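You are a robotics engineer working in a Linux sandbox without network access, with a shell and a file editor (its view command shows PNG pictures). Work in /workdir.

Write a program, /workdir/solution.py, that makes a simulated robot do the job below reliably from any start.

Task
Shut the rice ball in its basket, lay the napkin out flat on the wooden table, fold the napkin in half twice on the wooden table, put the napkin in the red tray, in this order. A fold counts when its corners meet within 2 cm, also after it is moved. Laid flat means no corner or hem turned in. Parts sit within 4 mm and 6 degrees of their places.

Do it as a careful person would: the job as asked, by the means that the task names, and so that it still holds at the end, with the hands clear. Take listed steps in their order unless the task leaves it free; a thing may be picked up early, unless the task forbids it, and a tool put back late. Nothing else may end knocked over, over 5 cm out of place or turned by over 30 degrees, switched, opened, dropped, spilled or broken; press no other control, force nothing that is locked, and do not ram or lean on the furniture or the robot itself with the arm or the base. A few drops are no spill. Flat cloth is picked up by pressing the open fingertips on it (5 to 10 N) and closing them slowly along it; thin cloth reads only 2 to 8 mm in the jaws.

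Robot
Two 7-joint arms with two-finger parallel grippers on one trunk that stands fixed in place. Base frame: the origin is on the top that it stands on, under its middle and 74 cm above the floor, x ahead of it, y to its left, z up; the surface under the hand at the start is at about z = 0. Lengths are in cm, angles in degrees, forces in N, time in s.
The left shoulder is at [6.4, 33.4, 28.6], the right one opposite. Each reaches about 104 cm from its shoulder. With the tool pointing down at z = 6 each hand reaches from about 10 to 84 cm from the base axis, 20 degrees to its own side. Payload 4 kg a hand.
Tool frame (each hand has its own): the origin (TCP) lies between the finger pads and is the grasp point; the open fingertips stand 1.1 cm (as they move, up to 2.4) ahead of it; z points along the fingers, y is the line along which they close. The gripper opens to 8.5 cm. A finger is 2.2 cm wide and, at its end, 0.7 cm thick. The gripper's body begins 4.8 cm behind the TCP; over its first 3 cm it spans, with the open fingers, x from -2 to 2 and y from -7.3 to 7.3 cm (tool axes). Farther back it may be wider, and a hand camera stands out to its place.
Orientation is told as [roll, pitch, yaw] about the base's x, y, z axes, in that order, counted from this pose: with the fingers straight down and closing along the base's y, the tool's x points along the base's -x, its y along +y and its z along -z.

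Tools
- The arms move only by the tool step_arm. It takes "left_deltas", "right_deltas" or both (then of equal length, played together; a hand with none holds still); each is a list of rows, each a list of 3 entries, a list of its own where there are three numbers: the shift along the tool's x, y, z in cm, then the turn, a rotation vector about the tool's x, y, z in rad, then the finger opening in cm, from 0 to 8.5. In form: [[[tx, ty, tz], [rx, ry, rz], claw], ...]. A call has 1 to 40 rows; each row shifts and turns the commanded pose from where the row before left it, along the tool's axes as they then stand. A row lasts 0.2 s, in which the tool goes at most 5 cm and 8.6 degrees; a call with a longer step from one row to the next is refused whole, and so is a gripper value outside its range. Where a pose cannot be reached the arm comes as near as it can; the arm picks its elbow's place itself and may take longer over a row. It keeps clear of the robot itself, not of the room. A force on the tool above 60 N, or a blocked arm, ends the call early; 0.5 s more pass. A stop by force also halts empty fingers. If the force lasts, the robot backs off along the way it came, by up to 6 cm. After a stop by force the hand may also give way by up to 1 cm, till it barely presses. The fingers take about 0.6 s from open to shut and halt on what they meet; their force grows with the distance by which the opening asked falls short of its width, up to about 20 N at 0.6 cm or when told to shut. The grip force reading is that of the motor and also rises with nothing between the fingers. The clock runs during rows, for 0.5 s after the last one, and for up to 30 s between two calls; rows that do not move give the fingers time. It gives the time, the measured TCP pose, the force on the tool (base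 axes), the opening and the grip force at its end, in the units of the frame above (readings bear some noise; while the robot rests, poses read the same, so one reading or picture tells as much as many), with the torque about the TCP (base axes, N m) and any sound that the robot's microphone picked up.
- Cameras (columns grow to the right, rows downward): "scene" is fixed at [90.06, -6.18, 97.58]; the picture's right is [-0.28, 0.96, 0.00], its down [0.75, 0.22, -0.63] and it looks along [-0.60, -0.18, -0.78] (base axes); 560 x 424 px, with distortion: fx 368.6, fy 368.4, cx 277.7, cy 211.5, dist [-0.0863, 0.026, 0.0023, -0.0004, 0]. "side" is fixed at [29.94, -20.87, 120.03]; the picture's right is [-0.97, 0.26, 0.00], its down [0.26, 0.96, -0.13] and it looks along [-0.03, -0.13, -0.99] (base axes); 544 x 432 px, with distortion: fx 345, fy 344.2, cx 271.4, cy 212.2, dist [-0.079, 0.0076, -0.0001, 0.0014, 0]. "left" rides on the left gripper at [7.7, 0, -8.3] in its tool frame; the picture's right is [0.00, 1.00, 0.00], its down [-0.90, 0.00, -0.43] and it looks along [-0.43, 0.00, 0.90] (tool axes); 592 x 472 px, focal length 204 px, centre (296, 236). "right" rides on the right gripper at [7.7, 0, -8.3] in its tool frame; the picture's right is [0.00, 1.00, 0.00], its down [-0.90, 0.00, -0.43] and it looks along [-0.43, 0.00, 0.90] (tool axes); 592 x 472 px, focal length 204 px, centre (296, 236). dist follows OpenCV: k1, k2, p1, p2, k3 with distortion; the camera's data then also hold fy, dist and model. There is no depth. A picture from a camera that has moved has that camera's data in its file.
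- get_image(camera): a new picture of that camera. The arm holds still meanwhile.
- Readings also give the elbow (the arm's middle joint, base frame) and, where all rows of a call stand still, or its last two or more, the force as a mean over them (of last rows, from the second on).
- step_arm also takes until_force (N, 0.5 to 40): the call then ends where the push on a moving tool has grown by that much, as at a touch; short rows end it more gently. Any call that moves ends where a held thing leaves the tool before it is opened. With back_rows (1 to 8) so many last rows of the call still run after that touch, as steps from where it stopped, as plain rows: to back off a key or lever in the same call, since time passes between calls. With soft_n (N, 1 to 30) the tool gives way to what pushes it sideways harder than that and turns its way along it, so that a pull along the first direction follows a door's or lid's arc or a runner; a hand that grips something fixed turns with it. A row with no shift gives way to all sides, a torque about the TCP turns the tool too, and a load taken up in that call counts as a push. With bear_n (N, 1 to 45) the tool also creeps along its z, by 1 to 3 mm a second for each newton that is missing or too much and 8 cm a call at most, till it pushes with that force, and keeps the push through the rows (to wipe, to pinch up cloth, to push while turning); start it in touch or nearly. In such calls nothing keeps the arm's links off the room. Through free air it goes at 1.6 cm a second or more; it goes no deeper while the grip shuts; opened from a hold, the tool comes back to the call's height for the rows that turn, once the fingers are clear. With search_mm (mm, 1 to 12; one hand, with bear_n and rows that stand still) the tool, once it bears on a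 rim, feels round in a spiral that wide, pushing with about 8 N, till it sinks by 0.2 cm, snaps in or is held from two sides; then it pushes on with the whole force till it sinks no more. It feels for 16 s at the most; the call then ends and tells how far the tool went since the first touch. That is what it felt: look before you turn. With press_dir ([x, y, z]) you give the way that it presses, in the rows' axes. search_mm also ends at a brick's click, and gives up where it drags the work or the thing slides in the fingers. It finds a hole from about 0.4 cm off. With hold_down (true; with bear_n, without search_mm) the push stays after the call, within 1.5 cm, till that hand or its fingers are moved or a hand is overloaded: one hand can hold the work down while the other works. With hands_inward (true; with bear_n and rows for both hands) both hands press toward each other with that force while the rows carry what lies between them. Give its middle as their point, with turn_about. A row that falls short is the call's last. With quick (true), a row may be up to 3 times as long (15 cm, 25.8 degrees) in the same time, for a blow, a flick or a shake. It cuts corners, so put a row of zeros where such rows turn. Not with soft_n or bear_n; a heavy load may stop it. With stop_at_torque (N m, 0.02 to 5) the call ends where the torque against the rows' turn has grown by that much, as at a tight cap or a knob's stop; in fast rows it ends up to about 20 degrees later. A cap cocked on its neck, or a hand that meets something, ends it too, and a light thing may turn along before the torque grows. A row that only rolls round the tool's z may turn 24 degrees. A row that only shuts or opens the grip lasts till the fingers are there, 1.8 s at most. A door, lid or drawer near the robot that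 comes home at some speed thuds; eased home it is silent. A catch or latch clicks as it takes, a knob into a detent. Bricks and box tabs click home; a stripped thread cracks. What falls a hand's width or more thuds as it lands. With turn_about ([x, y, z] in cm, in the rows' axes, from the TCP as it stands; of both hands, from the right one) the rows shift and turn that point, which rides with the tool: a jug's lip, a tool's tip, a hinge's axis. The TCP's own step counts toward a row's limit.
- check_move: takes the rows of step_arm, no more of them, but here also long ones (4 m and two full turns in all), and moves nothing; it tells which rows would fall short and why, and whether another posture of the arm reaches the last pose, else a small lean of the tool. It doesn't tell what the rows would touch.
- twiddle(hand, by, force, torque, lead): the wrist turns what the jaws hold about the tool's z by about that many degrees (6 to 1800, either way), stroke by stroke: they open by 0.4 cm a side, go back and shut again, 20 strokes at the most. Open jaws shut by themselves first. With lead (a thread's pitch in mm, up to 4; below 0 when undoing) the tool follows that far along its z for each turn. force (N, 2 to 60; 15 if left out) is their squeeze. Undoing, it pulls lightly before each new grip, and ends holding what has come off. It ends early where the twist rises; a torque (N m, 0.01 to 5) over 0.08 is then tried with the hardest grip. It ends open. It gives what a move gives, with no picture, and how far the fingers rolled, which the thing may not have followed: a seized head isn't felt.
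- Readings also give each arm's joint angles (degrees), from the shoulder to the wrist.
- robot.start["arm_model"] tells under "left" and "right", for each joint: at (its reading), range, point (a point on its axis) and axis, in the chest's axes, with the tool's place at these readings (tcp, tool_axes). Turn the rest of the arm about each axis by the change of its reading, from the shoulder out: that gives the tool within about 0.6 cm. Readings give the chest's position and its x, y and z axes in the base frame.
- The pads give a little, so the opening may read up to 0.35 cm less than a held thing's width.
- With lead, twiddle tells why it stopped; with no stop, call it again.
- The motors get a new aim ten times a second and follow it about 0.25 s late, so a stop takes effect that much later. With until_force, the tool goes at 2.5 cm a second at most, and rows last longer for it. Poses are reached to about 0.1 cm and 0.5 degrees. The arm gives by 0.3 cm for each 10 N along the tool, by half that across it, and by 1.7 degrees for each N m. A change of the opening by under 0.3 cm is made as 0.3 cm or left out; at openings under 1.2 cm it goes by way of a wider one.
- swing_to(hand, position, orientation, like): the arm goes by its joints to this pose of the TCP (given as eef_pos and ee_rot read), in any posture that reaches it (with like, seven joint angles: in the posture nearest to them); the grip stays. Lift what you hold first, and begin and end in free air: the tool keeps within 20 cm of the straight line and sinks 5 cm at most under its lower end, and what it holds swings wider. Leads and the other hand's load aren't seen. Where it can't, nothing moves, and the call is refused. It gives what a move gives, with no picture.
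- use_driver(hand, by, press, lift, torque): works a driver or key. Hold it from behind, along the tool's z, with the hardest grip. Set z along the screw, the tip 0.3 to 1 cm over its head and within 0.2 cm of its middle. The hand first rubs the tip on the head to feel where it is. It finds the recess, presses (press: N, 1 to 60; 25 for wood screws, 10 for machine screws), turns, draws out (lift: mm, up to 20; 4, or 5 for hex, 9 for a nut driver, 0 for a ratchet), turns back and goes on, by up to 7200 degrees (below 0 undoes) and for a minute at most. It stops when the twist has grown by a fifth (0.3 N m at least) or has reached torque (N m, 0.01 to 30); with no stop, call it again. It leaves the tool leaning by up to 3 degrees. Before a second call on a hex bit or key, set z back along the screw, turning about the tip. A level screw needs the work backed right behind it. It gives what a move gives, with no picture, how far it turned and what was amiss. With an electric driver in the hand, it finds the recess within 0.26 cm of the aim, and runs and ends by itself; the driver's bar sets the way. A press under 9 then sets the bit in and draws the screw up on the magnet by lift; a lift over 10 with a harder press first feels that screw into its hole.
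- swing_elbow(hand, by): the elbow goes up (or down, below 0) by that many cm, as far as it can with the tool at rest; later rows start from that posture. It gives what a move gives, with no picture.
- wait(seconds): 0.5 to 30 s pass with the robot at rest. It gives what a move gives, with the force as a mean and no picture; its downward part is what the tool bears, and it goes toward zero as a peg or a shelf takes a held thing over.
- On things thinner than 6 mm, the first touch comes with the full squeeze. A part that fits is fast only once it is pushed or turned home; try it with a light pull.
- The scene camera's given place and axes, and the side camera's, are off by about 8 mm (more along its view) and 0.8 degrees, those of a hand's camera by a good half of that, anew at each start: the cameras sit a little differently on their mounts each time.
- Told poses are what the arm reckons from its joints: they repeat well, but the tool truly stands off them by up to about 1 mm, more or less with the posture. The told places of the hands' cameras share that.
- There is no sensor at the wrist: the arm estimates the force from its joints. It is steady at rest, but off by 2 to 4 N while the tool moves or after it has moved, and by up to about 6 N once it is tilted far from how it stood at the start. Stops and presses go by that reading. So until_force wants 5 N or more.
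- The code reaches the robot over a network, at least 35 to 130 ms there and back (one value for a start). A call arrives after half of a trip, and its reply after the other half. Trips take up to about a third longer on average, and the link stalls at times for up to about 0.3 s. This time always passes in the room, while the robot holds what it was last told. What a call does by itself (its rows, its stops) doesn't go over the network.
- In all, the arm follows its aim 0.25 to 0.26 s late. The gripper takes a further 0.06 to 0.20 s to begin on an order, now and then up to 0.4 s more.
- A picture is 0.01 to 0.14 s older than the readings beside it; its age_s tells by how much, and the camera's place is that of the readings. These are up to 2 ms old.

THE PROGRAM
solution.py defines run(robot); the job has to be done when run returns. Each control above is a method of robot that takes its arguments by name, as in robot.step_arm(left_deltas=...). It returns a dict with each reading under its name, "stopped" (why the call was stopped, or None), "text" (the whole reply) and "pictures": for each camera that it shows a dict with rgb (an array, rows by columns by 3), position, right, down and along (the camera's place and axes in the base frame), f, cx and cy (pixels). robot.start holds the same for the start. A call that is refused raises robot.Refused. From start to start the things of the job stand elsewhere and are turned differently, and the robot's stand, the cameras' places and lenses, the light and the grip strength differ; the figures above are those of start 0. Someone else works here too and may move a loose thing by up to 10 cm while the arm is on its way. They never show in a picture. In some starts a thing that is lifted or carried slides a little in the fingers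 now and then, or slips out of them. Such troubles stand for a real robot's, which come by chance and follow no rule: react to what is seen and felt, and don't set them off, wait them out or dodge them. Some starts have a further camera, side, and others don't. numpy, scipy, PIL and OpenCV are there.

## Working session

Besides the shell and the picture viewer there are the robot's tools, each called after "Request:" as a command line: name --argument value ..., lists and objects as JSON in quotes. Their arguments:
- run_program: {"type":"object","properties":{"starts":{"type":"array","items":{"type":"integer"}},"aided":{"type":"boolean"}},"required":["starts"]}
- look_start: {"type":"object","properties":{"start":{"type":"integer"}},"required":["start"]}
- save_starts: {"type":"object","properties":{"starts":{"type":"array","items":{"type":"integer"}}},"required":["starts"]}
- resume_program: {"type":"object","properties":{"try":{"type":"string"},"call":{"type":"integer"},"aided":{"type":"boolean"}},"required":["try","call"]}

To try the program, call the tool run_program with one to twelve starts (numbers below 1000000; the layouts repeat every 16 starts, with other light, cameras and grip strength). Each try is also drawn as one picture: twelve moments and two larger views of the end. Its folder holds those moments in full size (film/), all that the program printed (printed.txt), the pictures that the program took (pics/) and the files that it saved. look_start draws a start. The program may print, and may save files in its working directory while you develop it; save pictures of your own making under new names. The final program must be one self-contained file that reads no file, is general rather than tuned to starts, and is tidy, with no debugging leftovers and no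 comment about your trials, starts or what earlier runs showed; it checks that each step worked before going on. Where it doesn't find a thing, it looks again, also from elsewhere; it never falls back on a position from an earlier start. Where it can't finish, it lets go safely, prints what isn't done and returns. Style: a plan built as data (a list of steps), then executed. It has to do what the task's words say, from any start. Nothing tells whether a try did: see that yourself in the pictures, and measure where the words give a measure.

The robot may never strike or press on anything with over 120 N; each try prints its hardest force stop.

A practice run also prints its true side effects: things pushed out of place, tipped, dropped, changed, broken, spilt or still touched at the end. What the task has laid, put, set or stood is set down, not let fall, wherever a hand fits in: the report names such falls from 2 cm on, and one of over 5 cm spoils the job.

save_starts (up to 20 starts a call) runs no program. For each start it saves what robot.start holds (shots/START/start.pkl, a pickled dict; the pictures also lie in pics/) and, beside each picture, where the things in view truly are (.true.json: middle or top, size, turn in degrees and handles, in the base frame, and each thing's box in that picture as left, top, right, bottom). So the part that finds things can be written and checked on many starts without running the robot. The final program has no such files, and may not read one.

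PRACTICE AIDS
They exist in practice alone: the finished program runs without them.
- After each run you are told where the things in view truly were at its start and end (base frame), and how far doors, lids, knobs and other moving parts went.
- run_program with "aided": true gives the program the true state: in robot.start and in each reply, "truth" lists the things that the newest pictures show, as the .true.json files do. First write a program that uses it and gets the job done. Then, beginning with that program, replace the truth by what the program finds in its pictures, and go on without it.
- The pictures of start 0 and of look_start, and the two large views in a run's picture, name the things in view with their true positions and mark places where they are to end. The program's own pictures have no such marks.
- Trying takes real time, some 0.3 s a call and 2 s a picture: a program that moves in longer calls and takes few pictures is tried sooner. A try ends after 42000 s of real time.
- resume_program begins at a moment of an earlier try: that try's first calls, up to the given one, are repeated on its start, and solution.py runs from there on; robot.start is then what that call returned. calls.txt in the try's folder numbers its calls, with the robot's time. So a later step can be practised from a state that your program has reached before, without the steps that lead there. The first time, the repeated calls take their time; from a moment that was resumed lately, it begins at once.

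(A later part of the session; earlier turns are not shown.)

```bash
cd /workdir && cat dev/k1.py dev/e7.py dev/e9.py
```

```text
def tip_reach(gap): return SHUT_TIP - 1.3 * (gap / 8.5) ** 3
def reachable(rig, hand, xy, height, yaw, lean=(0., 0.), level=False, beyond=(0., 0.)):
    arm = rig.arms[hand]; way = unit(arm.base - np.asarray(xy)[:2])
    if level: way = toward(yaw) * np.sign(way @ toward(yaw))
    for extra in range(0, 31, 2):
        at = tip_pose(xy, height, yaw, np.asarray(lean) + way * extra)
        if min(arm.stretch(at), arm.stretch(at.shifted(beyond))) > 25.5: break
    return at
def pick_yaw(rig, hand, xy, yaw, turn=0., end=None):
    arm = rig.arms[hand]; now = rig.pose(hand).yaw
    def worth(y):
        a = arm.unwind(pose(xy, 5, y)); b = pose(xy if end is None else end, 5, a.yaw + turn)
        return min(arm.wrist_room(a), arm.wrist_room(b), 45) - 0.05 * abs(a.yaw - now), a.yaw
    return max(worth(yaw), worth(yaw + 180))[1]
def travel_all(rig, goals, gap=None, over=10.):
    goals = {h: rig.arms[h].unwind(g) for h, g in goals.items()}
    easy = all(abs(g.yaw - rig.pose(h).yaw) <= 100 and rig.elbow_sag(h) <= 12 for h, g in goals.items())
    if easy and len(goals) > 1:
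        ways = {h: [rig.pose(h).at_height(max(over, rig.pose(h).p[2])), g.at_height(max(over, g.p[2])), g] for h, g in goals.items()}
        if rig.sweep(ways, 4.8, gap=gap): return True
    return all([rig.travel(h, g, gap=gap, over=over) for h, g in goals.items()])
def pinch(rig, grips, opening=5., press=7.):
    travel_all(rig, {h: g.shifted(z=4) for h, g in grips.items()}, gap=opening)
    rig.sweep({h: [g.shifted(z=0.4 - SHUT_TIP + tip_reach(opening))] for h, g in grips.items()}, 2.5)
    bias = {h: float(np.clip(rig.force(h)[2], -2, 5)) for h in grips}
    groups = [list(grips)] if np.ptp(list(bias.values())) < 3 else [[h] for h in grips]
    for hands in groups:
        force = press + float(np.mean([bias[h] for h in hands]))
        rig.fingers(hands, [opening] * 5, bear_n=force)
        if not rig.fingers(hands, list(np.arange(opening - 0.7, 1.1, -0.7)) + [0, 0], bear_n=force):
            rig.fingers(hands, [0, 0], bear_n=force)
    log('   PINCH', [rig.gap(h) for h in grips], 'bias', list(bias.values())); nap('pinched')
    return held(rig, grips)
def held(rig, hands): return all(rig.gap(h) > 0.08 for h in hands)
class Pair:
    def __init__(s, rig, splay=0.):
        s.rig = rig; s.splay = splay; s.sync()
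        s.turn = {h: rig.pose(h).yaw - s.line for h in HANDS}
    def sync(s):
        a, b = (s.rig.pose(h).tips for h in HANDS)
        s.mid, s.line, s.width = (a + b)[:2] / 2, wrap(heading(b - a) + 90) - 90, dist(a, b)
    def poses(s, mid, height, line=None, width=None, pitch=0., **o):
        line = s.line if line is None else line; width = s.width if width is None else width
        e = toward(line)
        return {h: reachable(s.rig, h, np.asarray(mid) - k * e * width / 2, height, line + s.turn[h], k * e * s.splay + left_of(e) * pitch, **o) for h, k in (('left', 1), ('right', -1))}
    def sweep(s, stations, speed=3.5, **o):
        ok = s.rig.sweep({h: [st[h] for st in stations] for h in HANDS}, speed, **o); s.sync(); return ok
    def hang(s, mid, height, line, width):
        mid = np.asarray(mid, float)
        ok = s.sweep([s.poses(s.mid + (mid - s.mid) * a, height * b, s.line + (line - s.line) * a, s.width + (width - s.width) * c) for a, b, c in ((0, .12, 0), (.3, .6, .5), (.7, .95, 1), (1, 1, 1))], 4)
        for h in HANDS: s.rig.raise_elbow(h)
        s.height = height; nap('hung'); return ok
    def tighten(s, most):
        w0 = s.width; s.sweep([s.poses(s.mid, s.height, width=most)], 0.4, until_force=6.)
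        log('   TIGHT from', w0, 'to', s.width, 'most', most, s.rig.state['stopped'], [s.rig.gap(h) for h in HANDS], [s.rig.force(h) for h in HANDS])
        if s.rig.state['stopped']: s.width -= 1.0
    def lay(s, way, run, end=0.3, pitch=0., speed=3., **o):
        d = left_of(toward(s.line)) * way; H = s.height; m = s.mid
        st = [s.poses(m + d * 3, H - 1.5), s.poses(m + d * (run / 2 + 1), H / 2 + .5, pitch=way * pitch / 2), s.poses(m + d * (run - .5), end + 2.5, pitch=way * pitch, **o), s.poses(m + d * run, end, pitch=way * pitch, **o)]
        ok = s.sweep(st, speed); nap('laid'); return ok
def lift_off(rig, hands, z=9): rig.sweep({h: [rig.pose(h).shifted(z=z)] for h in hands}, 4)
def let_go(rig, hands, gap=4): rig.fingers(hands, [2, gap]); lift_off(rig, hands)
def spread(rig, ways, opening=5.5, extra=1.5, press=4.):
    rig.fingers(ways, [0] * 4, bear_n=press)
    gaps = list(np.linspace(1.3, opening, 7)) + [opening] * 3; shifts = list(np.diff([0] + gaps[:7]) / 2) + [extra / 3] * 3
    rows = {h: [[(rig.pose(h).axes.T @ np.r_[d * t, 0]).tolist(), [0, 0, 0], float(g)] for g, t in zip(gaps, shifts)] for h, d in ways.items()}
    rig.asked.update({h: opening for h in ways}); rig.play(rows, bear_n=press); nap('spread')
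def look_pose(rig, hand, xy, height, yaw=None):
    arm = rig.arms[hand]
    if yaw is None:
        b = arm.bearing(xy); yaw = float(np.clip(rig.pose(hand).yaw, b + 50, b + 310)); yaw = 90 * round(yaw / 90) if arm.wrist_room(pose(xy, 5, 90 * round(yaw / 90))) > 25 else yaw
    at = pose(xy, height, yaw, -8 * toward(yaw)); return at._replace(p=at.p - at.axes @ CAMERA_ON_TOOL)
class W: pass
def see(rig, hand, centre, half, name):
    v = TopView(rig.picture(hand), centre, half); g = v.grid
    cl = Cloth.find(v, (g[..., 0] < W.front) & (g[..., 1] > W.right) & (g[..., 1] < W.rim))
    nap(name)
    if cl: cv2.imwrite(name + '.png', draw(cl, own())); log('   SEE', name, 'area %.2f' % (cl.area / NAPKIN ** 2), [(round(c.match, 2), c.blue) for c in cl.corners[:4]])
    return cl
def park(rig, hand): return look_pose(rig, hand, [36, 26 if hand == 'left' else -30], 33)
def overview(rig, name, centre=None, height=43, half=26):
    centre = np.array([W.front - 20, W.yc]) if centre is None else centre
    L = rig.pose('left')
    travel_all(rig, {'left': pose([38, 24], 24, float(np.clip(L.yaw, 40, 290))), 'right': look_pose(rig, 'right', centre, height)})
    return see(rig, 'right', centre, half, name)
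def slide_tray(rig, to, turn):
    tr = TRUTH['red tray']; c = np.array(tr['centre'][:2]); a = wrap(tr['yaw'], 90); p = c - toward(a + 90) * 12.3
    rig.travel('left', pose(p, 7, a + 180), gap=4); rig.go('left', pose(p, 3.4, a + 180), speed=2.5)
    rig.fingers(['left'], [0, 0])
    rig.go('left', pose(np.array(to) - toward(turn + 90) * 12.3, 3.4, 180 + turn), speed=3)
    rig.fingers(['left'], [4]); lift_off(rig, ['left']); log('   TRAY', TRUTH['red tray']['centre'], TRUTH['red tray']['yaw'])
def corner_grip(rig, hand, tip, hem, side, turn, end, along=1.8, inset=3.5):
    p = tip + hem * along + side * inset; ridge = heading(hem)
    return reachable(rig, hand, p, 0, pick_yaw(rig, hand, p, ridge, turn, end), level=True)
def lay_curtain(rig, way, width, most, how):
    pr = Pair(rig); L = 29.; far = W.front - 2.5 - (NAPKIN if way > 0 else 0)
    pr.hang([far - 3 * way, W.yc], L + 3, -90, width)
    if most: pr.tighten(most)
    else: rig.wait(0.5)
    if not held(rig, HANDS): log('   LOST')
    o = dict(level=True, beyond=(4.5 * way, 0.)); pr.lay(way, L + 3, pitch=20 if how == 2 else 0, **o)
    if how == 2: pr.sweep([pr.poses(pr.mid, 0.3, **o)])
    rig.picture('left')
    if how: spread(rig, {h: np.array([way, 0.]) for h in HANDS}); rig.picture('left'); lift_off(rig, HANDS)
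    else: let_go(rig, HANDS)
def untangle(rig, V, centre, tag):
    rig.travel('right', look_pose(rig, 'right', centre, 34, 90 if centre[1] < -45 else None))
    cl = see(rig, 'right', centre, 22, tag + 'a')
    cs = [c for c in cl.corners if c.tip[1] > W.right + 8]
    c = max(cs, key=lambda c: c.match)
    i = np.argmin(np.linalg.norm(cl.outline - c.tip, axis=1)); n = len(cl.outline); opts = []
    for sgn, d, blue in ((1, c.u, c.blue[0]), (-1, c.v, c.blue[1])):
        pts = cl.outline[(i + sgn * np.arange(int(V['q'] * 10) - 25, int(V['q'] * 10) + 25)) % n]; m, e = fit_line(pts)
        opts.append(((m - c.tip) @ d - 2 * abs(cross(d, m - c.tip)) + 5 * e @ d, m, e, left_of(e) * sgn, blue))
    _, m, e, f, blue = max(opts, key=lambda o: o[0])
    q = m + f * (1.8 if V['Q'] == 'H' else 3.5); yaw = pick_yaw(rig, 'right', q, heading(f if V['Q'] == 'H' else e))
    g = reachable(rig, 'right', q, 0, yaw, level=True); log('   Q', q, 'blue', blue)
    if not pinch(rig, {'right': g}): let_go(rig, ['right']); return False
    way = [pose(q, 20, yaw), pose(q + [5, 5], 50, yaw), pose([28, -50], 52, (yaw + 180) / 2), pose([33, -25], 50, 180)] if q[1] < -45 else [pose(q, 20, yaw), pose(q, 46, yaw)]
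    for k, y in enumerate((180, 120, 240)):
        rig.go('right', *way, tip_pose([32, 7], 44, y), speed=4.5); nap('hang'); rig.raise_elbow('right')
        if not held(rig, ['right']): let_go(rig, ['right']); return False
        rig.go('right', tip_pose([32, 1], 39, y), tip_pose([32, -28], 11, y), tip_pose([32, -36], 8, y), speed=3)
        rig.travel('left', look_pose(rig, 'left', [32, -3], 30, 90))
        cl = see(rig, 'left', [32, -5], 22, tag + 'b%d' % k); R = rig.pose('right').tips
        far = np.linalg.norm(cl.outline - R[:2], axis=1); cs = [c for c in cl.corners if dist(c.tip, R[:2]) > far.max() - 7]
        if cs and cs[0].match > 0.75 or k == 2: break
        rig.travel('left', pose([36, 28], 24, 90)); way = [tip_pose([32, -25], 30, y)]
    c = cs[0]
    first = c.blue[0] != blue if c.blue[0] != c.blue[1] else c.u[0] < c.v[0]
    hem, side = (c.u, c.v) if first else (c.v, c.u)
    way = 1 if hem[0] < side[0] else -1
    turn = wrap(-90 - heading(hem)); log('   A', c.match, c.blue, 'way', way, 'turn', turn)
    if V['A'] == 'P': g = corner_grip(rig, 'left', c.tip, hem, side, turn, [35, 12])
    else: p = c.tip + unit(c.u + c.v) * 4.5; g = reachable(rig, 'left', p, 0, pick_yaw(rig, 'left', p, heading(c.u + c.v), turn, [35, 12]))
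    if not pinch(rig, {'left': g}):
        rig.fingers(['left'], [5])
        if not pinch(rig, {'left': g}, 5.5, 9): let_go(rig, HANDS); return False
    pr = Pair(rig); pr.hang([19 if way > 0 else W.front - 3, W.yc], 29, -90, pr.width); pr.tighten(38)
    if not held(rig, HANDS): pr.lay(way, 30, 1.5); let_go(rig, HANDS); return False
    pr.lay(way, W.front - 25, 1.5); let_go(rig, ['right'])
    cen = np.array([W.front - 20, W.yc]); rig.travel('right', look_pose(rig, 'right', cen + [0, -7], 36))
    cl = see(rig, 'right', cen, 26, tag + 'c'); A = rig.pose('left').tips[:2]
    cs = [c for c in cl.corners if 22 < dist(c.tip, A) < 36 and (A - c.tip)[0] * way > 12]
    if not cs: let_go(rig, ['left']); return False
    c = cs[0]; hem, side = (c.u, c.v) if c.u @ (A - c.tip) > c.v @ (A - c.tip) else (c.v, c.u)
    g = corner_grip(rig, 'right', c.tip, hem, side, wrap(90 - heading(hem)), [35, -18]); log('   D', c.match, c.blue)
    if not pinch(rig, {'right': g}):
        rig.fingers(['right'], [5])
        if not pinch(rig, {'right': g}, 5.5, 9): let_go(rig, HANDS); return False
    lay_curtain(rig, -way, 26, 32.5, V['R']); return True
def lay_again(rig, cl, how):
    Q = cl.quad(); opts = []
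    cs = [cl.corner_at(p) for p in Q]; sc = [c.match if c else 0 for c in cs]
    for i in range(4):
        j = (i + 1) % 4; e = unit(Q[j] - Q[i])
        if abs(e[1]) > 0.65 and dist(Q[i], Q[j]) > 22: opts.append((2 * min(sc[i], sc[j]) + sc[i] + sc[j], i, j, e))
    if not opts: return False
    _, i, j, e = max(opts, key=lambda o: o[0]); way = 1 if e[1] > 0 else -1; G = {}
    for k, sgn, other in ((i, 1, i - 1), (j, -1, (j + 1) % 4)):
        h = 'left' if sgn * way < 0 else 'right'
        if sc[k] > 0.6: tip, hem, side = cs[k].tip, *((cs[k].u, cs[k].v) if sgn > 0 else (cs[k].v, cs[k].u))
        else: tip, hem, side = Q[k], e * sgn, unit(Q[other] - Q[k])
        for step in np.arange(0, 5, 0.5):
            g = corner_grip(rig, h, tip + unit(hem + side) * step, hem, side, wrap(90 - heading(e), 180), [35, 12 if h == 'left' else -18])
            if cl.inside(g.tips[:2] + np.outer([-2.6, 2.6], g.axes[:2, 1])).min() > 0.3: break
        G[h] = g
    log('   AGAIN', sc[i], sc[j], 'way', way)
    if not pinch(rig, G): let_go(rig, HANDS); return True
    clean = min(sc[i], sc[j]) > 0.7
    lay_curtain(rig, way, 30.8 if clean else dist(G['left'].tips, G['right'].tips), None if clean else 32, how); return True
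def is_flat():
    oc = own(); sides = [dist(oc[i], oc[i - 1]) for i in range(4)]
    log('   FLAT?', TRUTH['napkin']['lies_open'], np.array(sides), 'top', TRUTH['napkin']['top_z'])
    return TRUTH['napkin']['lies_open'] >= 0.93 and min(sides) > 33
def drape(rig, ends, inset, opening, splay, line, start, way, run, pitch, end=0.4):
    a, b = ends; e = unit(b - a); G = {}
    for h, p, k in (('left', a, 1), ('right', b, -1)):
        p = p + e * k * inset; yaw = heading(e * k) if splay else pick_yaw(rig, h, p, heading(e))
        G[h] = reachable(rig, h, p, 0, yaw, e * k * splay, level=True)
    if not pinch(rig, G, opening): let_go(rig, HANDS); return False
    rig.picture('right')
    pr = Pair(rig, splay); pr.hang(start, NAPKIN / 2 - opening / 2 + 2.5, line, pr.width); rig.wait(0.5); rig.picture('scene')
    log('   HELD', [rig.gap(h) for h in HANDS])
    pr.lay(way, run, end, pitch, 2.5); d = left_of(toward(pr.line)) * way; rig.picture('right')
    rig.fingers(HANDS, [1.5]); nap('opened')
    rig.sweep({h: [rig.pose(h).shifted(d * 1.5, 1.5), rig.pose(h).shifted(d * 3, 5), rig.pose(h).shifted(d * 3, 12)] for h in HANDS}, 2.5, gap=2.5); return True
def mismatch(tag, pairs):
    oc = own(); log('   MISS', tag, [round(dist(oc[i], oc[j]), 1) for i, j in pairs], 'top', TRUTH['napkin']['top_z'])
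def run(robot):
    robot=Spy(robot); rig=Rig(robot); L=layout(); T=TRUTH
    V=dict(Q='HP'[L%2],q=(9,12)[(L//2)%2],R=L%3,A='PD'[(L//4)%2],op=(5,6.5)[(L//2)%2],pitch=(0,-25)[L%2]); log('VARIANT',L,V)
    tb=T['wooden table']['top']; W.front=tb[0]+39; W.right=tb[1]-69.5; edge=tb[1]+69.5
    slide_tray(rig,[min(T['red tray']['centre'][0],36),edge-14.5],0); W.rim=edge-27.2; W.yc=min(-2,W.rim-20.5)
    rig.travel('left',pose([36,28],24,100))
    flat=False; centre=np.array(T['napkin']['centre'][:2]); cl=None; passes=0
    for k in range(4):
        if cl is not None and cl.area>0.62*NAPKIN**2 and lay_again(rig,cl,(V['R']+passes)%3 if passes else V['R']): passes+=1
        elif k<3: untangle(rig,V,centre,'u%d'%k)
        else: break
        centre=np.array(T['napkin']['centre'][:2])
        if centre[1]<-45: continue
        cl=overview(rig,'o%d'%k); flat=is_flat()
        if flat: break
    log('FLAT',flat,robot.n)
    if flat or (cl is not None and T['napkin']['lies_open']>0.85):
        oc=own()[:,:2]; o=np.argsort(oc[:,0]); rear,frt=o[:2],o[2:]
        rear=sorted(rear,key=lambda i:oc[i,1]); frt=sorted(frt,key=lambda i:oc[i,1]); P1=[rear,frt]
        def on_hem(p,e):
            s=np.arange(-3,5,.1); ins=cl.inside(p+np.outer(s,e))>0; return p+e*s[np.argmax(ins)]
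        a,b=oc[rear].mean(0),oc[frt].mean(0); e=unit(b-a); a,b=on_hem(a,e),on_hem(b,-e)
        if drape(rig,(a,b),1.8,V['op'],0,0,[W.front-21,-22],1,21,V['pitch']):
            cl=overview(rig,'f1',np.array([W.front-21,-8])); mismatch('fold1',P1)
            Q=cl.quad(); o=np.argsort(Q[:,1]); a,b=Q[o[2:]].mean(0),Q[o[:2]].mean(0); xm=(own()[rear,0].mean()+own()[frt,0].mean())/2
            a[0]+=xm-(a[0]+b[0])/2; b[0]=2*xm-a[0]; e=unit(b-a); a,b=on_hem(a,e),on_hem(b,-e)
            if drape(rig,(a,b),1.8,V['op'],8,-90,[22,-15],1,21,V['pitch']):
                cl=overview(rig,'f2',np.array([36,-15]),30,15); ALL=[(i,j) for i in range(4) for j in range(i)]; mismatch('fold2',ALL)
                slide_tray(rig,[36,12],0); W.rim=60; rig.travel('left',pose([38,24],20,180))
                Q=cl.quad(); o=np.argsort(Q[:,0]); f=sorted(Q[o[2:]],key=lambda p:-p[1]); e=unit(f[1]-f[0]); n=left_of(e)*(V['op']/2+1.0)
                if drape(rig,(f[0]-n,f[1]-n),1.8,V['op'],8,-90,[24.5,12],1,20.5-V['op']/2-1,V['pitch']*.6,0.9):
                    overview(rig,'f3',np.array([36,12]),30,15); mismatch('tray',ALL)
    log('real',_time.time()-robot.t0)
def cam_pose(xy,h,yaw,lean=0.):
    at=pose(xy,h,yaw,-lean*toward(yaw)); return at._replace(p=at.p-at.axes@CAMERA_ON_TOOL)
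def tr(tag,*names):
    log('   TR',tag,*[(TRUTH[n]['centre'],TRUTH[n]['tilt']) for n in names])
def run(robot):
    robot=Spy(robot); rig=Rig(robot); L=layout(); T=TRUTH; B,LD,K='sticky rice ball','woven lid','rice basket'
    rig.travel('left',cam_pose([40,18],46,180,8)); rig.picture('left')
    rig.travel('right',cam_pose([42,-68],46,0,8)); rig.picture('right')
    C=lambda n:np.array(T[n]['centre'])
    for yaw,names in ((0,(K,)),(180,(K,LD,B))):
        for n in names:
            rig.travel('right',cam_pose(C(n)[:2],{K:27,B:23,LD:25}[n],yaw)); rig.picture('right')
    b=C(B); bd=T['rice board']; c=np.array(bd['centre'][:2]); e=toward(bd['yaw'])
    def edge(p): return bd['yaw'] if abs(cross(e,p[:2]-c))-5.5>abs(e@(p[:2]-c))-10.5 else bd['yaw']+90
    yaw=pick_yaw(rig,'right',b,edge(b)+90); up=(0.4,0.8,1.1)[L%3]; want=(6,10,10,50)[L%4]; log('VARIANT',L,'up',up,'want',want,'tilt',T[B]['tilt'])
    rig.travel('right',pose(b,14,yaw),gap=7.5); rig.picture('right'); rig.go('right',pose(b,b[2]+up+2.2,yaw),speed=2.5)
    for g in np.arange(6.0,4.0,-0.3):
        rig.fingers(['right'],[g]*3)
        if rig.state['right_grasp_force']>want: break
    log('   GRIP',g,rig.gap('right'),rig.state['right_grasp_force']); tr('grip',B)
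    rig.go('right',pose(b,16,yaw),speed=3); tr('up',B)
    k=C(K); rig.go('right',cam_pose(k[:2],27,yaw),speed=3); rig.picture('right')
    rig.go('right',pose(k,16,yaw),pose(k,10.4,yaw),speed=3); tr('in',B,K); log('   GRIP',g,rig.gap('right'),rig.state['right_grasp_force'])
    rig.fingers(['right'],[6.5]*3); tr('open',B,K)
    rig.go('right',pose(k,17,yaw),cam_pose(k[:2],27,yaw),speed=3); rig.picture('right'); tr('out',B,K)
    l=C(LD); yaw=pick_yaw(rig,'right',l,edge(l))
    rig.travel('right',pose(l,14,yaw),gap=5); rig.picture('right'); rig.go('right',pose(l,l[2]+3.5,yaw),speed=2.5)
    tr('lid0',LD); rig.fingers(['right'],[0]*4); tr('lid1',LD)
    rig.go('right',pose(l,19,yaw),speed=3); rig.picture('right'); tr('lid2',LD)
    off=C(LD)-rig.pose('right').p; k=C(K); err=(0.2,0.3,0.45,0.6)[(L//3)%4]; aim=k[:2]-off[:2]+err*toward(L*70)
    rig.go('right',cam_pose(k[:2]-toward(yaw)*3,30,yaw),speed=3); rig.picture('right')
    rig.go('right',pose(aim,19,yaw),pose(aim,15.6,yaw),speed=3)
    rig.go('right',pose(aim,10,yaw),speed=0.5,until_force=6.); log('   SEAT err',err,'z',rig.pose('right').p[2]); tr('touch',LD,K)
    if rig.pose('right').p[2]>12:
        rig.fingers(['right'],[0]*8,bear_n=8.,search_mm=8); log('   SEAT search',rig.pose('right').p[2],rig.state['stopped']); tr('search',LD,K)
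    rig.fingers(['right'],[5]*2); rig.go('right',rig.pose('right').shifted(z=6),cam_pose(k[:2],29,yaw)); rig.picture('right'); tr('end',LD,K,B)
```

```bash
cd /workdir && cat dev/hooks.py dev/e20.py dev/mock.py dev/t8.py dev/bv.sh dev/build.sh dev/last.sh dev/sum.sh dev/draw.py dev/pm.py
```

```text
# ---- dev overlay
import time as _time, json as _json, builtins as _b
_LOG=open('log.txt','a')
def log(*a):
    _LOG.write(' '.join(str(np.round(x,1).tolist()) if isinstance(x,np.ndarray) else ('%.2f'%x if isinstance(x,float) else str(x)) for x in a).replace(', ',',')+'\n'); _LOG.flush()
TRUTH={}
class Spy:
    def __init__(s,r):
        s.r=r; s.Refused=r.Refused; s.start=s.last=r.start; s.n=0; s.t0=_time.time(); s.keep(r.start)
    def keep(s,o):
        for x in o.get('truth') or []: TRUTH[x['name']]=x
    def __getattr__(s,name):
        f=getattr(s.r,name)
        def call(**kw):
            s.n+=1
            try: o=f(**kw)
            except s.Refused as e:
                log('#%d'%s.n,name,'REFUSED',str(e)[:200]); raise
            s.keep(o)
            if name=='get_image':
                p=o['pictures'][kw['camera']]
                cv2.imwrite('p%03d_%s.png'%(s.n,kw['camera']),p['rgb'][...,::-1])
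                _json.dump({'cam':{k:(v.tolist() if isinstance(v,np.ndarray) else v) for k,v in p.items() if k!='rgb'},'truth':TRUTH,'state':{k:v for k,v in getattr(s,'last',s.start).items() if k.startswith(('left_','right_'))}},open('p%03d_%s.json'%(s.n,kw['camera']),'w'))
                log('#%d'%s.n,'pic',kw['camera'])
            elif name!='check_move':
                s.last=o
                hs=[h for h in HANDS if h+'_deltas' in kw or kw.get('hand')==h]
                extra=[l for l in o['text'].split('\n') if not l.startswith(('left_','right_','chest','time_s','left joints','right joints'))]
                log('#%d t=%.1f %s'%(s.n,o['time_s'],name[:5]),*['%s %s %s g%.2f/%.0f F%s el%s j7=%.0f'%(h[0].upper(),np.round(o[h+'_eef_pos'],1).tolist(),np.round(o[h+'_ee_rot']).astype(int).tolist(),o[h+'_finger_gap'],o[h+'_grasp_force'],np.round(o[h+'_force']).astype(int).tolist(),np.round(o[h+'_elbow']).astype(int).tolist(),o[h+'_joint angles'][6]) for h in hs],'!! '+' / '.join(extra)[:260] if extra else '')
            return o
        return call
def nap(tag=''):
    n=TRUTH.get('napkin')
    if n: log('   NAP',tag,n['own_corners'],n['lies_open'],'top',n['top_z'])
def own(): return np.array(TRUTH['napkin']['own_corners'],float)
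LAY=[[42.8, -52.2], [45.5, -45.8], [43.6, -55.7], [45.6, -49.8], [45.1, -48.1], [50.1, -52.0], [46.8, -57.5], [46.9, -50.3], [43.1, -49.0], [47.6, -50.3], [46.6, -53.7], [43.1, -51.7], [50.1, -47.3], [44.1, -49.5], [44.6, -47.0], [50.4, -50.7]]
def layout():
    return int(np.argmin(np.linalg.norm(np.array(LAY)-TRUTH['rice basket']['centre'][:2],axis=1)))
def mismatch(tag):
    if 'napkin' in TRUTH:
        oc=own(); log('   MISS',tag,sorted(round(dist(oc[i],oc[j]),1) for i in range(4) for j in range(i)),'top',TRUTH['napkin']['top_z'],'open',TRUTH['napkin']['lies_open'])
SHOWN=[0]
def show(cl):
    SHOWN[0]+=1; nap('v%02d'%SHOWN[0])
    if cl is not None: cv2.imwrite('v%02d.png'%SHOWN[0],draw(cl,own() if 'napkin' in TRUTH else np.zeros((0,3))))
def resumed(robot,cal=True):
    robot=Spy(robot); job=Job(robot); T=TRUTH; job.rig.picture('scene'); tb=T['wooden table']['top']
    job.table=Table(tb[0]+39,tb[1]+69.5,tb[1]-69.5); job.tray=job.tray_home=Tray(np.array(T['red tray']['centre'][:2]),wrap(T['red tray']['yaw'],90))
    if cal is True:
        job.rest('left'); calibrate(job,'right',(32,-42)); job.rest('right'); calibrate(job,'left',(32,-42)); log('MOUNTS',{h:m.round(2).tolist() for h,m in job.rig.mounts.items()})
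    else: job.rig.mounts={h:np.array(m) for h,m in cal.items()}
    return job
def C(): return np.array(TRUTH['napkin']['centre'][:2])
def run(robot):
    job=resumed(robot); cl=job.view_cloth(C(),43,26); log('FLAT',Weave(cl).spread_out())
    tips=ends_of(cl)[1]; line=heading(tips[1]-tips[0])
    take_corners(job,{'left':(tips[0],toward(line-45)),'right':(tips[1],toward(line-135))}); lay_curtain(job,1)
    cl=job.view_cloth(C(),43,26); log('FLAT',Weave(cl).spread_out())
    log('FOLD1',fold_once(job)); log('FOLD2',fold_again(job)); log('TRAY',put_in_tray(job))
"""Kinematic stand-in that only exercises code paths: mock.py start"""
import pickle,sys,json,os,copy,numpy as np,cv2
from scipy.spatial.transform import Rotation as R
n=int(sys.argv[1]); src=open('/workdir/solution.py').read()
st=pickle.load(open('/workdir/shots/%d/start.pkl'%n,'rb'))
things={t['name']:t for f in ('scene','left','right') for t in json.load(open('/workdir/shots/%d/pics/000_%s.true.json'%(n,f)))['things']}
os.makedirs('/tmp/mock',exist_ok=True); os.chdir('/tmp/mock'); os.system('rm -f /tmp/mock/*')
G={}; exec(compile(src,'solution.py','exec'),G)
D=np.diag([-1.,1,-1])
class Robot:
    class Refused(Exception): pass
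    def __init__(s):
        s.s={k:v for k,v in st.items() if k!='pictures'}; s.start=dict(st,truth=list(things.values())); s.c=np.array(things['napkin']['centre'][:2]) if not os.environ.get("FLAT") else np.array([35.,-2.]); s.a=0.; s.n=0
        s.arms={h:G['Arm'](st,h) for h in ('left','right')}
    def out(s):
        s.s['time_s']+=0.5; nap=things['napkin']; c,si=np.cos(s.a),np.sin(s.a)
        nap['own_corners']=[[*(s.c+17.5*np.array([c*a-si*b,si*a+c*b])).round(1).tolist(),0.1] for a,b in ((1,1),(-1,1),(-1,-1),(1,-1))]; nap['centre']=[*s.c,0]; nap['lies_open']=1.0 if s.s['time_s']>150 else 0.5
        return dict(copy.deepcopy(s.s),stopped=None,text='',truth=list(things.values()),pictures={})
    def put(s,h,p,M):
        s.s[h+'_eef_pos']=list(map(float,p)); s.s[h+'_ee_rot']=R.from_matrix(M@D).as_euler('xyz',degrees=True).tolist()
        a=s.arms[h]; b=a.bearing(p-M[:,2]*31); yaw=np.degrees(np.arctan2(-M[1,0],-M[0,0])); j=(yaw-b)%360-180
        if abs(j)>172: print('WRIST STOP',h,np.round(p),round(yaw),'call',s.n)
        if np.linalg.norm(p-M[:,2]*31-a.shoulder)<24.5: print('TOO NEAR',h,np.round(p),'call',s.n)
        s.s[h+'_joint angles']=[0]*6+[j*a.axes[0,2]]; s.s[h+'_elbow']=[*(a.base+0.3*((p-M[:,2]*31)[:2]-a.base)),60]
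    def get(s,h): return np.array(s.s[h+'_eef_pos']),R.from_euler('xyz',s.s[h+'_ee_rot'],degrees=True).as_matrix()@D
    def step_arm(s,left_deltas=None,right_deltas=None,**o):
        s.n+=1; json.dumps([left_deltas,right_deltas,o])
        if left_deltas and right_deltas: assert len(left_deltas)==len(right_deltas)
        for h,rows in (('left',left_deltas),('right',right_deltas)):
            if not rows: continue
            assert 1<=len(rows)<=40; p,M=s.get(h)
            for t,r,g in rows:
                assert np.linalg.norm(t)<=5 and np.linalg.norm(r)<=np.radians(8.6) and 0<=g<=8.5,(t,r,g)
                p=p+M@t; M=M@R.from_rotvec(r).as_matrix(); s.put(h,p,M)
                if h=='right' and g==0 and p[2]>40: s.c=np.array([things['wooden table']['top'][0]+19,-4])
            s.s[h+'_finger_gap']=max(g,0.2)
        if 'bear_n' in o: assert 1<=o['bear_n']<=45
        s.s['time_s']+=0.2*len(left_deltas or right_deltas); return s.out()
    def swing_to(s,hand,position,orientation,like=None):
        s.n+=1; print('swing',hand,'call',s.n); s.put(hand,np.array(position),R.from_euler('xyz',orientation,degrees=True).as_matrix()@D); s.s['time_s']+=6; return s.out()
    def swing_elbow(s,hand,by): s.n+=1; return s.out()
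    def wait(s,seconds): s.n+=1; assert seconds>=.5; return s.out()
    def get_image(s,camera):
        s.n+=1; pic=dict(st['pictures'][camera])
        if camera in ('left','right'):
            p,M=s.get(camera); A=np.array([[0,1,0],[-.9026,0,-.4305],[-.4305,0,.9026]])@M.T; c=p+M@[7.7,0,-8.3]
            v,u=np.mgrid[0:472,0:592]; d=np.stack([(u-296)/204,(v-236)/204,np.ones(u.shape)],-1)@A; P=c+d*(-c[2]/np.minimum(d[...,2:],-1e-3))
            q=(P[...,:2]-s.c+17.5)/1.75; ins=((q>0)&(q<20)).all(-1); k=(q//1%2).sum(-1).astype(int)
            im=np.where(ins[...,None],np.array([[235,232,225],[185,185,200],[70,95,175]])[k],[215,175,125]).astype(np.uint8)
            pic.update(rgb=cv2.GaussianBlur(im,(0,0),.7),position=c,right=A[0],down=A[1],along=A[2])
        return dict(s.out(),pictures={camera:pic})
r=Robot(); G['run'](r); print('done',r.s['time_s'],r.n)
import glob,json,sys
exec(''.join(open(f).read() for f in sorted(glob.glob('/workdir/src/[123]*.py'))))
def load(f):
    j=json.load(open(f)); p={k:(np.array(v) if isinstance(v,list) else v) for k,v in j['cam'].items()}; p['rgb']=cv2.imread(f[:-4]+'png')[...,::-1].copy(); return p,j
def getpose(st,hand):
    turn = Rotation.from_euler("xyz", st[hand + "_ee_rot"], degrees=True); down = turn.apply([0.0, 0.0, -1.0])
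    lean = unit(down[:2]) * np.degrees(np.arccos(np.clip(-down[2], -1.0, 1.0)))
    level = Rotation.from_rotvec([lean[1], -lean[0], 0.0], degrees=True).inv() * turn
    return Pose(np.array(st[hand + "_eef_pos"], float), heading(level.apply([1, 0, 0])), lean)
if __name__=='__main__':
  E=[]
  for d in sorted(glob.glob('runs/010_*')):
    P=[load(f) for f in sorted(glob.glob(d+'/p0*right.json'))]
    ms=[m for m in (mount_error(p,getpose(j['state'],'right'),j['state']['right_finger_gap']) for p,j in P[:5]) if m is not None]; m=np.median(ms,0)
    T=P[4][1]['truth']; tb=T['wooden table']['top']; table=Table(tb[0]+39,tb[1]+69.5,tb[1]-69.5); out=[]
    for k,n,f in ((1,'rice basket',find_basket),(2,'rice basket',find_basket),(3,'woven lid',find_lid),(4,'sticky rice ball',find_ball)):
        p,j=P[k]; c=np.array(T[n]['centre'][:2]); r=f(remounted(p,m),table,c,9); y=toward(getpose(j['state'],'right').yaw)
        out.append([(r-c)@y,(r-c)@left_of(y)] if r is not None else [np.nan]*2)
    print(d[-7:],m.round(2),np.round(out,2).tolist()); E.append(out)
  print(np.nanmean(E,0).round(2).tolist(),np.nanstd(E,0).round(2).tolist())
#!/bin/bash
# bv.sh experiment "dict args"
cd /workdir; echo "V=dict($2)" > dev/var.py; dev/build.sh dev/var.py $1
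#!/bin/bash
# build.sh [experiment files]: src parts + dev hooks + experiment
cd /workdir; cat src/*.py dev/hooks.py dev/draw.py dev/arm.py "$@" > solution.py; python3 -m py_compile solution.py && python3 -m pyflakes solution.py 2>/dev/null | head
#!/bin/bash
# last.sh n regex : matching lines of the last n tries
cd /workdir; for d in $(ls -d runs/* | tail -$1); do echo -n "${d#runs/}: "; grep -E "$2" $d/log.txt | sed -E 's/^ +//; s/array//g' | cut -c1-${3:-110} | tr '\n' '|'; echo; done
#!/bin/bash
# sum.sh run pattern
for d in $(ls -d /workdir/runs/$1_start* | sort -V); do echo -n "${d##*start}: "; grep -E "$2" $d/log.txt | sed -E 's/^ +//; s/array//g' | cut -c1-${3:-70} | tr '\n' '|'; echo; done
def draw(cl,extra=(),marks=()):
    t=cl.view; im=t.rgb[...,::-1].copy()
    cv2.drawContours(im,cv2.findContours(cl.mask.astype(np.uint8),cv2.RETR_EXTERNAL,cv2.CHAIN_APPROX_NONE)[0],-1,(0,255,0),1)
    I=lambda p:tuple(int(x) for x in t.pixels(p).round())
    for c in cl.corners:
        col=(255,0,255) if c.match>0.7 else (0,200,255)
        for d in (c.u,c.v): cv2.line(im,I(c.tip),I(c.tip+d*5),col,1)
        if c.match>0.45: cv2.putText(im,'%.2f'%c.match,I(c.tip+[-.5,0]),0,.55,(0,0,0),1)
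    for i,c in enumerate(extra): cv2.circle(im,I(c),3,(0,0,255),-1); cv2.putText(im,str(i),I(np.array(c[:2])+[1.8,.3]),0,.6,(0,0,255),2)
    for c in marks: cv2.drawMarker(im,I(c),(0,160,0),0,12,2)
    return im
def load(f):
    import json
    d=json.load(open(f[:-4]+'.json')); p=d.get('cam',d); p['rgb']=cv2.imread(f)[...,::-1].copy(); p['position']=np.array(p['position'])
    return p,d.get('truth'),d.get('state')
#!/usr/bin/env python3
"""pm.py out cols width files..."""
import sys,cv2,numpy as np,os
out,cols,w=sys.argv[1],int(sys.argv[2]),int(sys.argv[3])
ims=[]
h=None
for f in sys.argv[4:]:
    im=cv2.imread(f)
    if h is None: h=int(im.shape[0]*w/im.shape[1])
    im=cv2.resize(im,(w,h),interpolation=cv2.INTER_AREA if im.shape[1]>w else cv2.INTER_CUBIC)
    p=f.split('/'); lab=(p[1].split('_start')[-1]+' ' if p[0]=='runs' else '')+os.path.basename(f)[:-4]
    cv2.putText(im,lab,(3,14),0,0.5,(0,0,0),3); cv2.putText(im,lab,(3,14),0,0.5,(0,255,0),1)
    ims.append(im)
while len(ims)%cols: ims.append(np.zeros_like(ims[0]))
cv2.imwrite(out,np.vstack([np.hstack(ims[i:i+cols]) for i in range(0,len(ims),cols)]))
```

```bash
cd /workdir && python3 dev/pm.py v/m.png 4 400 $(for i in 0 1 2 3 4 5 6 7 8 9 10 11; do echo shots/$i/pics/000_scene.png; done) && ls runs | awk -F_ '{print $1}' | uniq -c | tail -5; nproc; cat shots/0/pics/000_scene.true.json | head -c 3500
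```

```text
      1 037
      1 038
      1 039
      1 040
      1 041
2
{"time_s": 0.0, "things": [{"name": "rice basket", "centre": [42.8, -52.2, 4.0], "size": [9.0, 9.0, 8.0], "yaw": 108.0, "tilt": 0, "foot_top_z": [0.0, 8.0], "box": [163, 236, 198, 274]}, {"name": "sticky rice ball", "centre": [53.8, -67.6, 2.8], "size": [5.4, 5.4, 4.4], "yaw": 100.0, "tilt": 18, "foot_top_z": [-0.4, 6.0], "box": [107, 263, 127, 283]}, {"name": "woven lid", "centre": [36.8, -77.9, 3.7], "size": [9.4, 9.4, 6.0], "yaw": -43.0, "tilt": 10, "foot_top_z": [-0.3, 7.8], "box": [102, 207, 135, 236]}, {"name": "napkin", "centre": [16.2, -72.6, 1.8], "corners": [[25.5, -76.9, 1.8], [20.3, -62.1, 0.6], [0.8, -65.4, 0.2], [7.2, -82.6, 0.1]], "top_z": 5.9, "own_corners": [[19.8, -67.7, 0.1], [25.5, -76.9, 1.8], [16.2, -82.4, 0.1], [0.8, -65.4, 0.2]], "lies_open": 0.35, "box": [135, 153, 201, 209]}, {"name": "wooden table", "top": [16.5, -22.5, 0.0], "size": [139.0, 78.0], "yaw": -90.0}, {"name": "rice tray", "top": [35.7, 5.5, 0.4], "size": [24.2, 24.2], "yaw": 95.0}, {"name": "rice board", "centre": [45.1, -74.0, 0.5], "size": [21.0, 11.0, 1.0], "yaw": 78.0, "tilt": 0, "foot_top_z": [0.0, 1.0], "box": [82, 225, 154, 277]}, {"name": "red tray", "centre": [35.7, 5.5, 1.0], "size": [25.0, 25.0, 2.0], "yaw": 95.0, "tilt": 0, "foot_top_z": [0.0, 2.0], "box": [328, 246, 423, 340]}]}
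```

View /workdir/v/m.png

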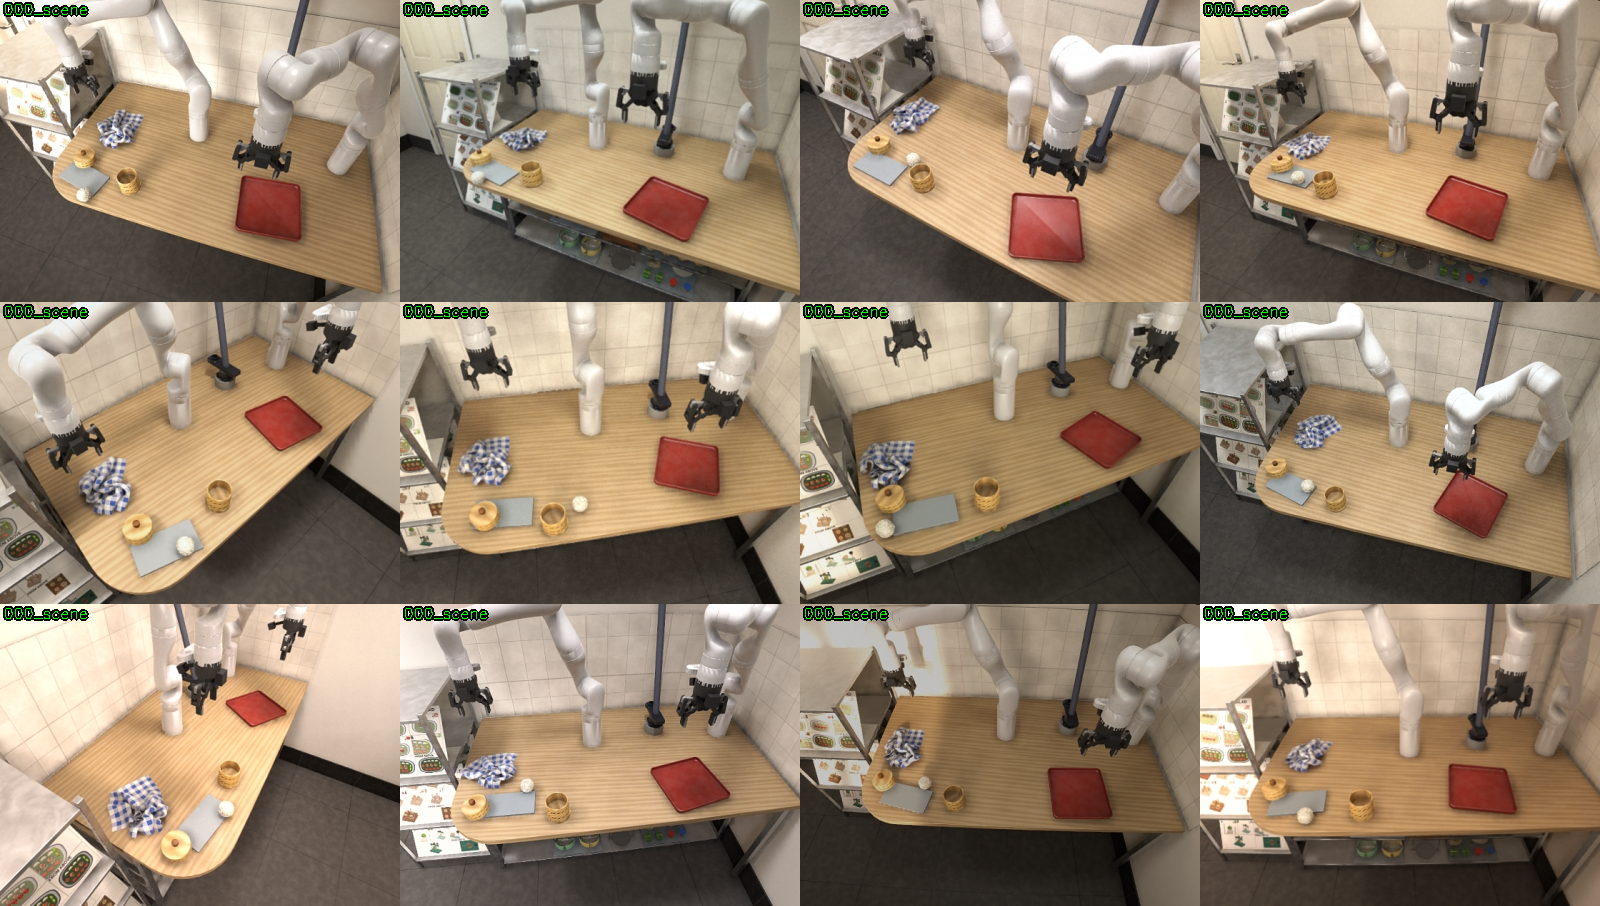

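```bash
cd /workdir && ls runs/041_start8 | tr '\n' ' '; echo; grep -vE "^#.*(step_|swing|wait)" runs/041_start8/log.txt | cut -c1-150 | head -80; grep -E "GRIP|SEAT|VARIANT" runs/010_start*/log.txt | cut -c1-120 | head -50
```

```text
calls.txt film film.png log.txt p001_scene.json p001_scene.png p005_right.json p005_right.png p007_right.json p007_right.png p010_left.json p010_left.png p012_left.json p012_left.png p014_left.json p014_left.png p016_left.json p016_left.png p018_left.json p018_left.png p020_left.json p020_left.png p022_right.json p022_right.png p024_left.json p024_left.png p025_right.json p025_right.png p038_right.json p038_right.png p040_left.json p040_left.png p041_right.json p041_right.png p047_left.json p047_left.png p048_right.json p048_right.png p055_right.json p055_right.png p058_left.json p058_left.png p069_right.json p069_right.png p072_left.json p072_left.png p080_left.json p080_left.png p082_left.json p082_left.png p083_right.json p083_right.png p090_scene.json p090_scene.png p097_right.json p097_right.png pics printed.txt solution.py v01.png v02.png v03.png v04.png v05.png v06.png v07.png v08.png v09.png v10.png 
#1 pic scene
#5 pic right
   CAL right [-3.0,1.0,-4.0]
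#7 pic right
   CAL right [-3.0,1.0,-4.0]
#10 pic left
   CAL left None
#12 pic left
   CAL left None
#14 pic left
   CAL left None
#16 pic left
   CAL left None
#18 pic left
   CAL left None
#20 pic left
   CAL left None
MOUNTS {'left': [0.0,0.0,0.0],'right': [-0.26,0.13,-0.44]}
#22 pic right
   NAP v01 [[17.1,13.8,0.9],[52.0,14.5,0.2],[52.3,-19.9,0.1],[17.7,-20.7,0.9]] 0.96 top 1.00
FLAT True
#24 pic left
   NAP v02 [[17.1,13.8,0.9],[52.0,14.5,0.2],[52.3,-19.9,0.1],[17.7,-20.7,0.9]] 0.96 top 1.00
   CORNER left [52.0,14.0] [-1.3,14.5]
#25 pic right
   NAP v03 [[17.1,13.8,0.9],[52.0,14.5,0.2],[52.3,-19.9,0.1],[17.7,-20.7,0.9]] 0.96 top 1.00
   CORNER right [52.3,-19.9] [0.4,-1.7]
   PINCH [0.12,0.16] bias [1.5,-0.1]
   NAP pinched [[17.7,14.1,0.9],[51.2,13.0,0.2],[52.1,-18.0,0.8],[18.5,-20.8,0.9]] 0.91 top 1.90
   NAP hung [[12.4,13.9,3.8],[16.5,12.3,34.9],[17.3,-16.9,35.7],[12.7,-18.9,4.9]] 0.19 top 36.50
   TIGHT to 32.04 most 32.00 None [0.12,0.16]
   NAP laid [[18.7,14.7,0.7],[51.8,14.1,0.1],[52.3,-18.5,1.0],[19.3,-19.9,0.8]] 0.89 top 2.40
#38 pic right
   NAP v04 [[18.7,14.7,0.7],[52.8,14.0,0.1],[52.2,-18.9,0.5],[19.3,-19.9,0.8]] 0.91 top 2.40
FLAT False
#40 pic left
   HOVER left [-0.0,0.2]
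#41 pic right
   HOVER right [-0.0,0.1]
   PINCH [0.23,0.21] bias [1.2,0.7]
   NAP pinched [[17.7,12.7,0.7],[52.8,13.8,0.1],[53.6,-17.7,0.1],[18.7,-18.4,0.9]] 0.89 top 2.50
#47 pic left
#48 pic right
   ERR [0.6,1.9]
   NAP hung [[15.4,6.1,2.5],[49.7,6.7,2.0],[49.8,6.7,2.0],[15.9,3.5,2.9]] 0.10 top 19.70
   NAP laid [[15.3,-3.4,0.8],[50.4,-3.5,0.4],[50.8,-3.5,0.4],[15.3,-3.7,0.1]] 0.47 top 3.20
#55 pic right
   NAP v05 [[15.3,-3.4,0.8],[50.4,-3.5,0.5],[50.8,-3.4,0.5],[15.3,-3.7,0.1]] 0.49 top 2.70
   SIDES [37.9,32.9] [17.2,17.5] fill 1.006
   MISS  [0.4,0.8,35.1,35.1,35.5,35.5] top 2.70 open 0.49
FOLD1 False
#58 pic left
   NAP v06 [[15.3,-3.4,0.8],[50.4,-3.5,0.5],[50.8,-3.4,0.5],[15.3,-3.7,0.1]] 0.49 top 2.70
   EDGE [14.5,-12.1] 0.63
   PINCH [0.48] bias [1.4]
   NAP pinched [[16.3,-4.1,2.8],[50.3,-3.4,0.5],[50.7,-3.4,0.4],[15.5,-4.7,0.1]] 0.47 top 2.80
   NAP down [[44.3,-4.2,3.3],[50.3,-3.4,0.5],[50.7,-3.4,0.5],[43.4,-8.3,0.8]] 0.25 top 3.30
   NAP opened [[50.4,-3.7,1.5],[50.4,-3.4,0.5],[50.6,-3.4,0.5],[47.4,-5.6,4.0]] 0.25 top 4.00
#69 pic right
   NAP v07 [[50.5,-3.7,0.5],[50.5,-3.4,0.5],[50.7,-3.4,0.4],[48.9,-4.3,3.0]] 0.25 top 3.00
   SIDES [17.2,16.6] [17.4,17.2] fill 1.064
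   MISS  [0.2,0.3,0.4,3.0,3.1,3.3] top 3.00 open 0.25
FOLD2 True
#72 pic left
   TRAY Tray(middle=array([34.94165802,31.93131638]),turn=-0.5669479370117188) [35.7,32.5,1.0] 90.00
#80 pic left
   TRAY Tray(middle=array([38.97215271,14.28798676]),turn=-0.5941848754882812) [39.8,14.9,1.0] 90.00
#82 pic left
   NAP v08 [[50.5,-3.7,0.5],[50.5,-3.4,0.5],[50.7,-3.4,0.4],[48.9,-4.3,3.0]] 0.25 top 3.00
   CORNER left [50.6,-3.4] [-3.4,-8.5]
#83 pic right
   NAP v09 [[50.5,-3.7,0.5],[50.5,-3.4,0.5],[50.7,-3.4,0.4],[48.9,-4.3,3.0]] 0.25 top 3.00
   CORNER right [50.1,-20.6] [-1.7,-3.6]
   PINCH [0.32,0.32] bias [2.1,1.3]
   NAP pinched [[50.9,-5.4,1.9],[50.4,-6.1,2.3],[51.0,-5.5,1.0],[47.1,-6.6,3.0]] 0.20 top 4.60
   NAP hung [[26.0,21.6,20.6],[25.5,20.9,21.0],[26.0,21.5,19.7],[21.7,21.5,19.2]] 0.10 top 22.10
#90 pic scene
   HELD [0.32,0.32]
   NAP laid [[49.1,21.0,2.6],[48.6,20.3,3.0],[49.1,20.9,1.8],[45.6,21.2,1.7]] 0.21 top 4.40
#97 pic right
runs/010_start16/log.txt:VARIANT 0 up 0.40 want 6 tilt 18
runs/010_start16/log.txt:   GRIP 4.80 5.11 9.90
runs/010_start16/log.txt:   GRIP 4.80 5.11 9.00
runs/010_start16/log.txt:   SEAT err 0.20 z 11.09
runs/010_start17/log.txt:VARIANT 1 up 0.80 want 10 tilt 2
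runs/010_start17/log.txt:   GRIP 5.10 5.04 26.60
runs/010_start17/log.txt:   GRIP 5.10 5.08 0.10
runs/010_start17/log.txt:   SEAT err 0.20 z 11.27
runs/010_start18/log.txt:VARIANT 2 up 1.10 want 10 tilt 0
runs/010_start18/log.txt:   GRIP 4.20 4.29 1.50
runs/010_start18/log.txt:   GRIP 4.20 4.29 1.50
runs/010_start18/log.txt:   SEAT err 0.20 z 10.11
runs/010_start19/log.txt:VARIANT 3 up 0.40 want 50 tilt 0
runs/010_start19/log.txt:   GRIP 4.20 4.81 24.80
runs/010_start19/log.txt:   GRIP 4.20 4.77 24.50
runs/010_start19/log.txt:   SEAT err 0.30 z 11.26
runs/010_start22/log.txt:VARIANT 6 up 0.40 want 10 tilt 17
runs/010_start22/log.txt:   GRIP 4.50 4.96 15.30
runs/010_start22/log.txt:   GRIP 4.50 4.96 14.40
runs/010_start22/log.txt:   SEAT err 0.45 z 11.22
runs/010_start23/log.txt:VARIANT 7 up 0.80 want 50 tilt 0
runs/010_start23/log.txt:   GRIP 4.20 4.64 20.50
runs/010_start23/log.txt:   GRIP 4.20 4.64 20.60
runs/010_start23/log.txt:   SEAT err 0.45 z 11.21
runs/010_start24/log.txt:VARIANT 8 up 1.10 want 6 tilt 0
runs/010_start24/log.txt:   GRIP 4.20 4.29 2.10
runs/010_start24/log.txt:   GRIP 4.20 4.23 0.70
runs/010_start24/log.txt:   SEAT err 0.45 z 11.22
runs/010_start25/log.txt:VARIANT 9 up 0.40 want 10 tilt 21
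runs/010_start25/log.txt:   GRIP 4.80 5.04 15.40
runs/010_start25/log.txt:   GRIP 4.80 5.04 13.50
runs/010_start25/log.txt:   SEAT err 0.60 z 14.50
runs/010_start25/log.txt:   SEAT search 11.19 stopped in row 8 (right hand): it sank and bears again,or is held from two
runs/010_start26/log.txt:VARIANT 10 up 0.80 want 10 tilt 2
runs/010_start26/log.txt:   GRIP 4.80 5.12 11.50
runs/010_start26/log.txt:   GRIP 4.80 5.12 11.50
runs/010_start26/log.txt:   SEAT err 0.60 z 11.66
runs/010_start27/log.txt:VARIANT 11 up 1.10 want 50 tilt 0
runs/010_start27/log.txt:   GRIP 4.20 4.28 1.90
runs/010_start27/log.txt:   GRIP 4.20 4.23 1.10
runs/010_start27/log.txt:   SEAT err 0.60 z 14.64
runs/010_start27/log.txt:   SEAT search 11.21 None
runs/010_start28/log.txt:VARIANT 12 up 0.40 want 6 tilt 23
runs/010_start28/log.txt:   GRIP 4.80 5.08 15.90
runs/010_start28/log.txt:   GRIP 4.80 5.08 15.30
runs/010_start28/log.txt:   SEAT err 0.20 z 11.21
runs/010_start29/log.txt:VARIANT 13 up 0.80 want 10 tilt 0
runs/010_start29/log.txt:   GRIP 4.80 5.08 14.20
runs/010_start29/log.txt:   GRIP 4.80 5.08 14.10
runs/010_start29/log.txt:   SEAT err 0.20 z 11.22
```

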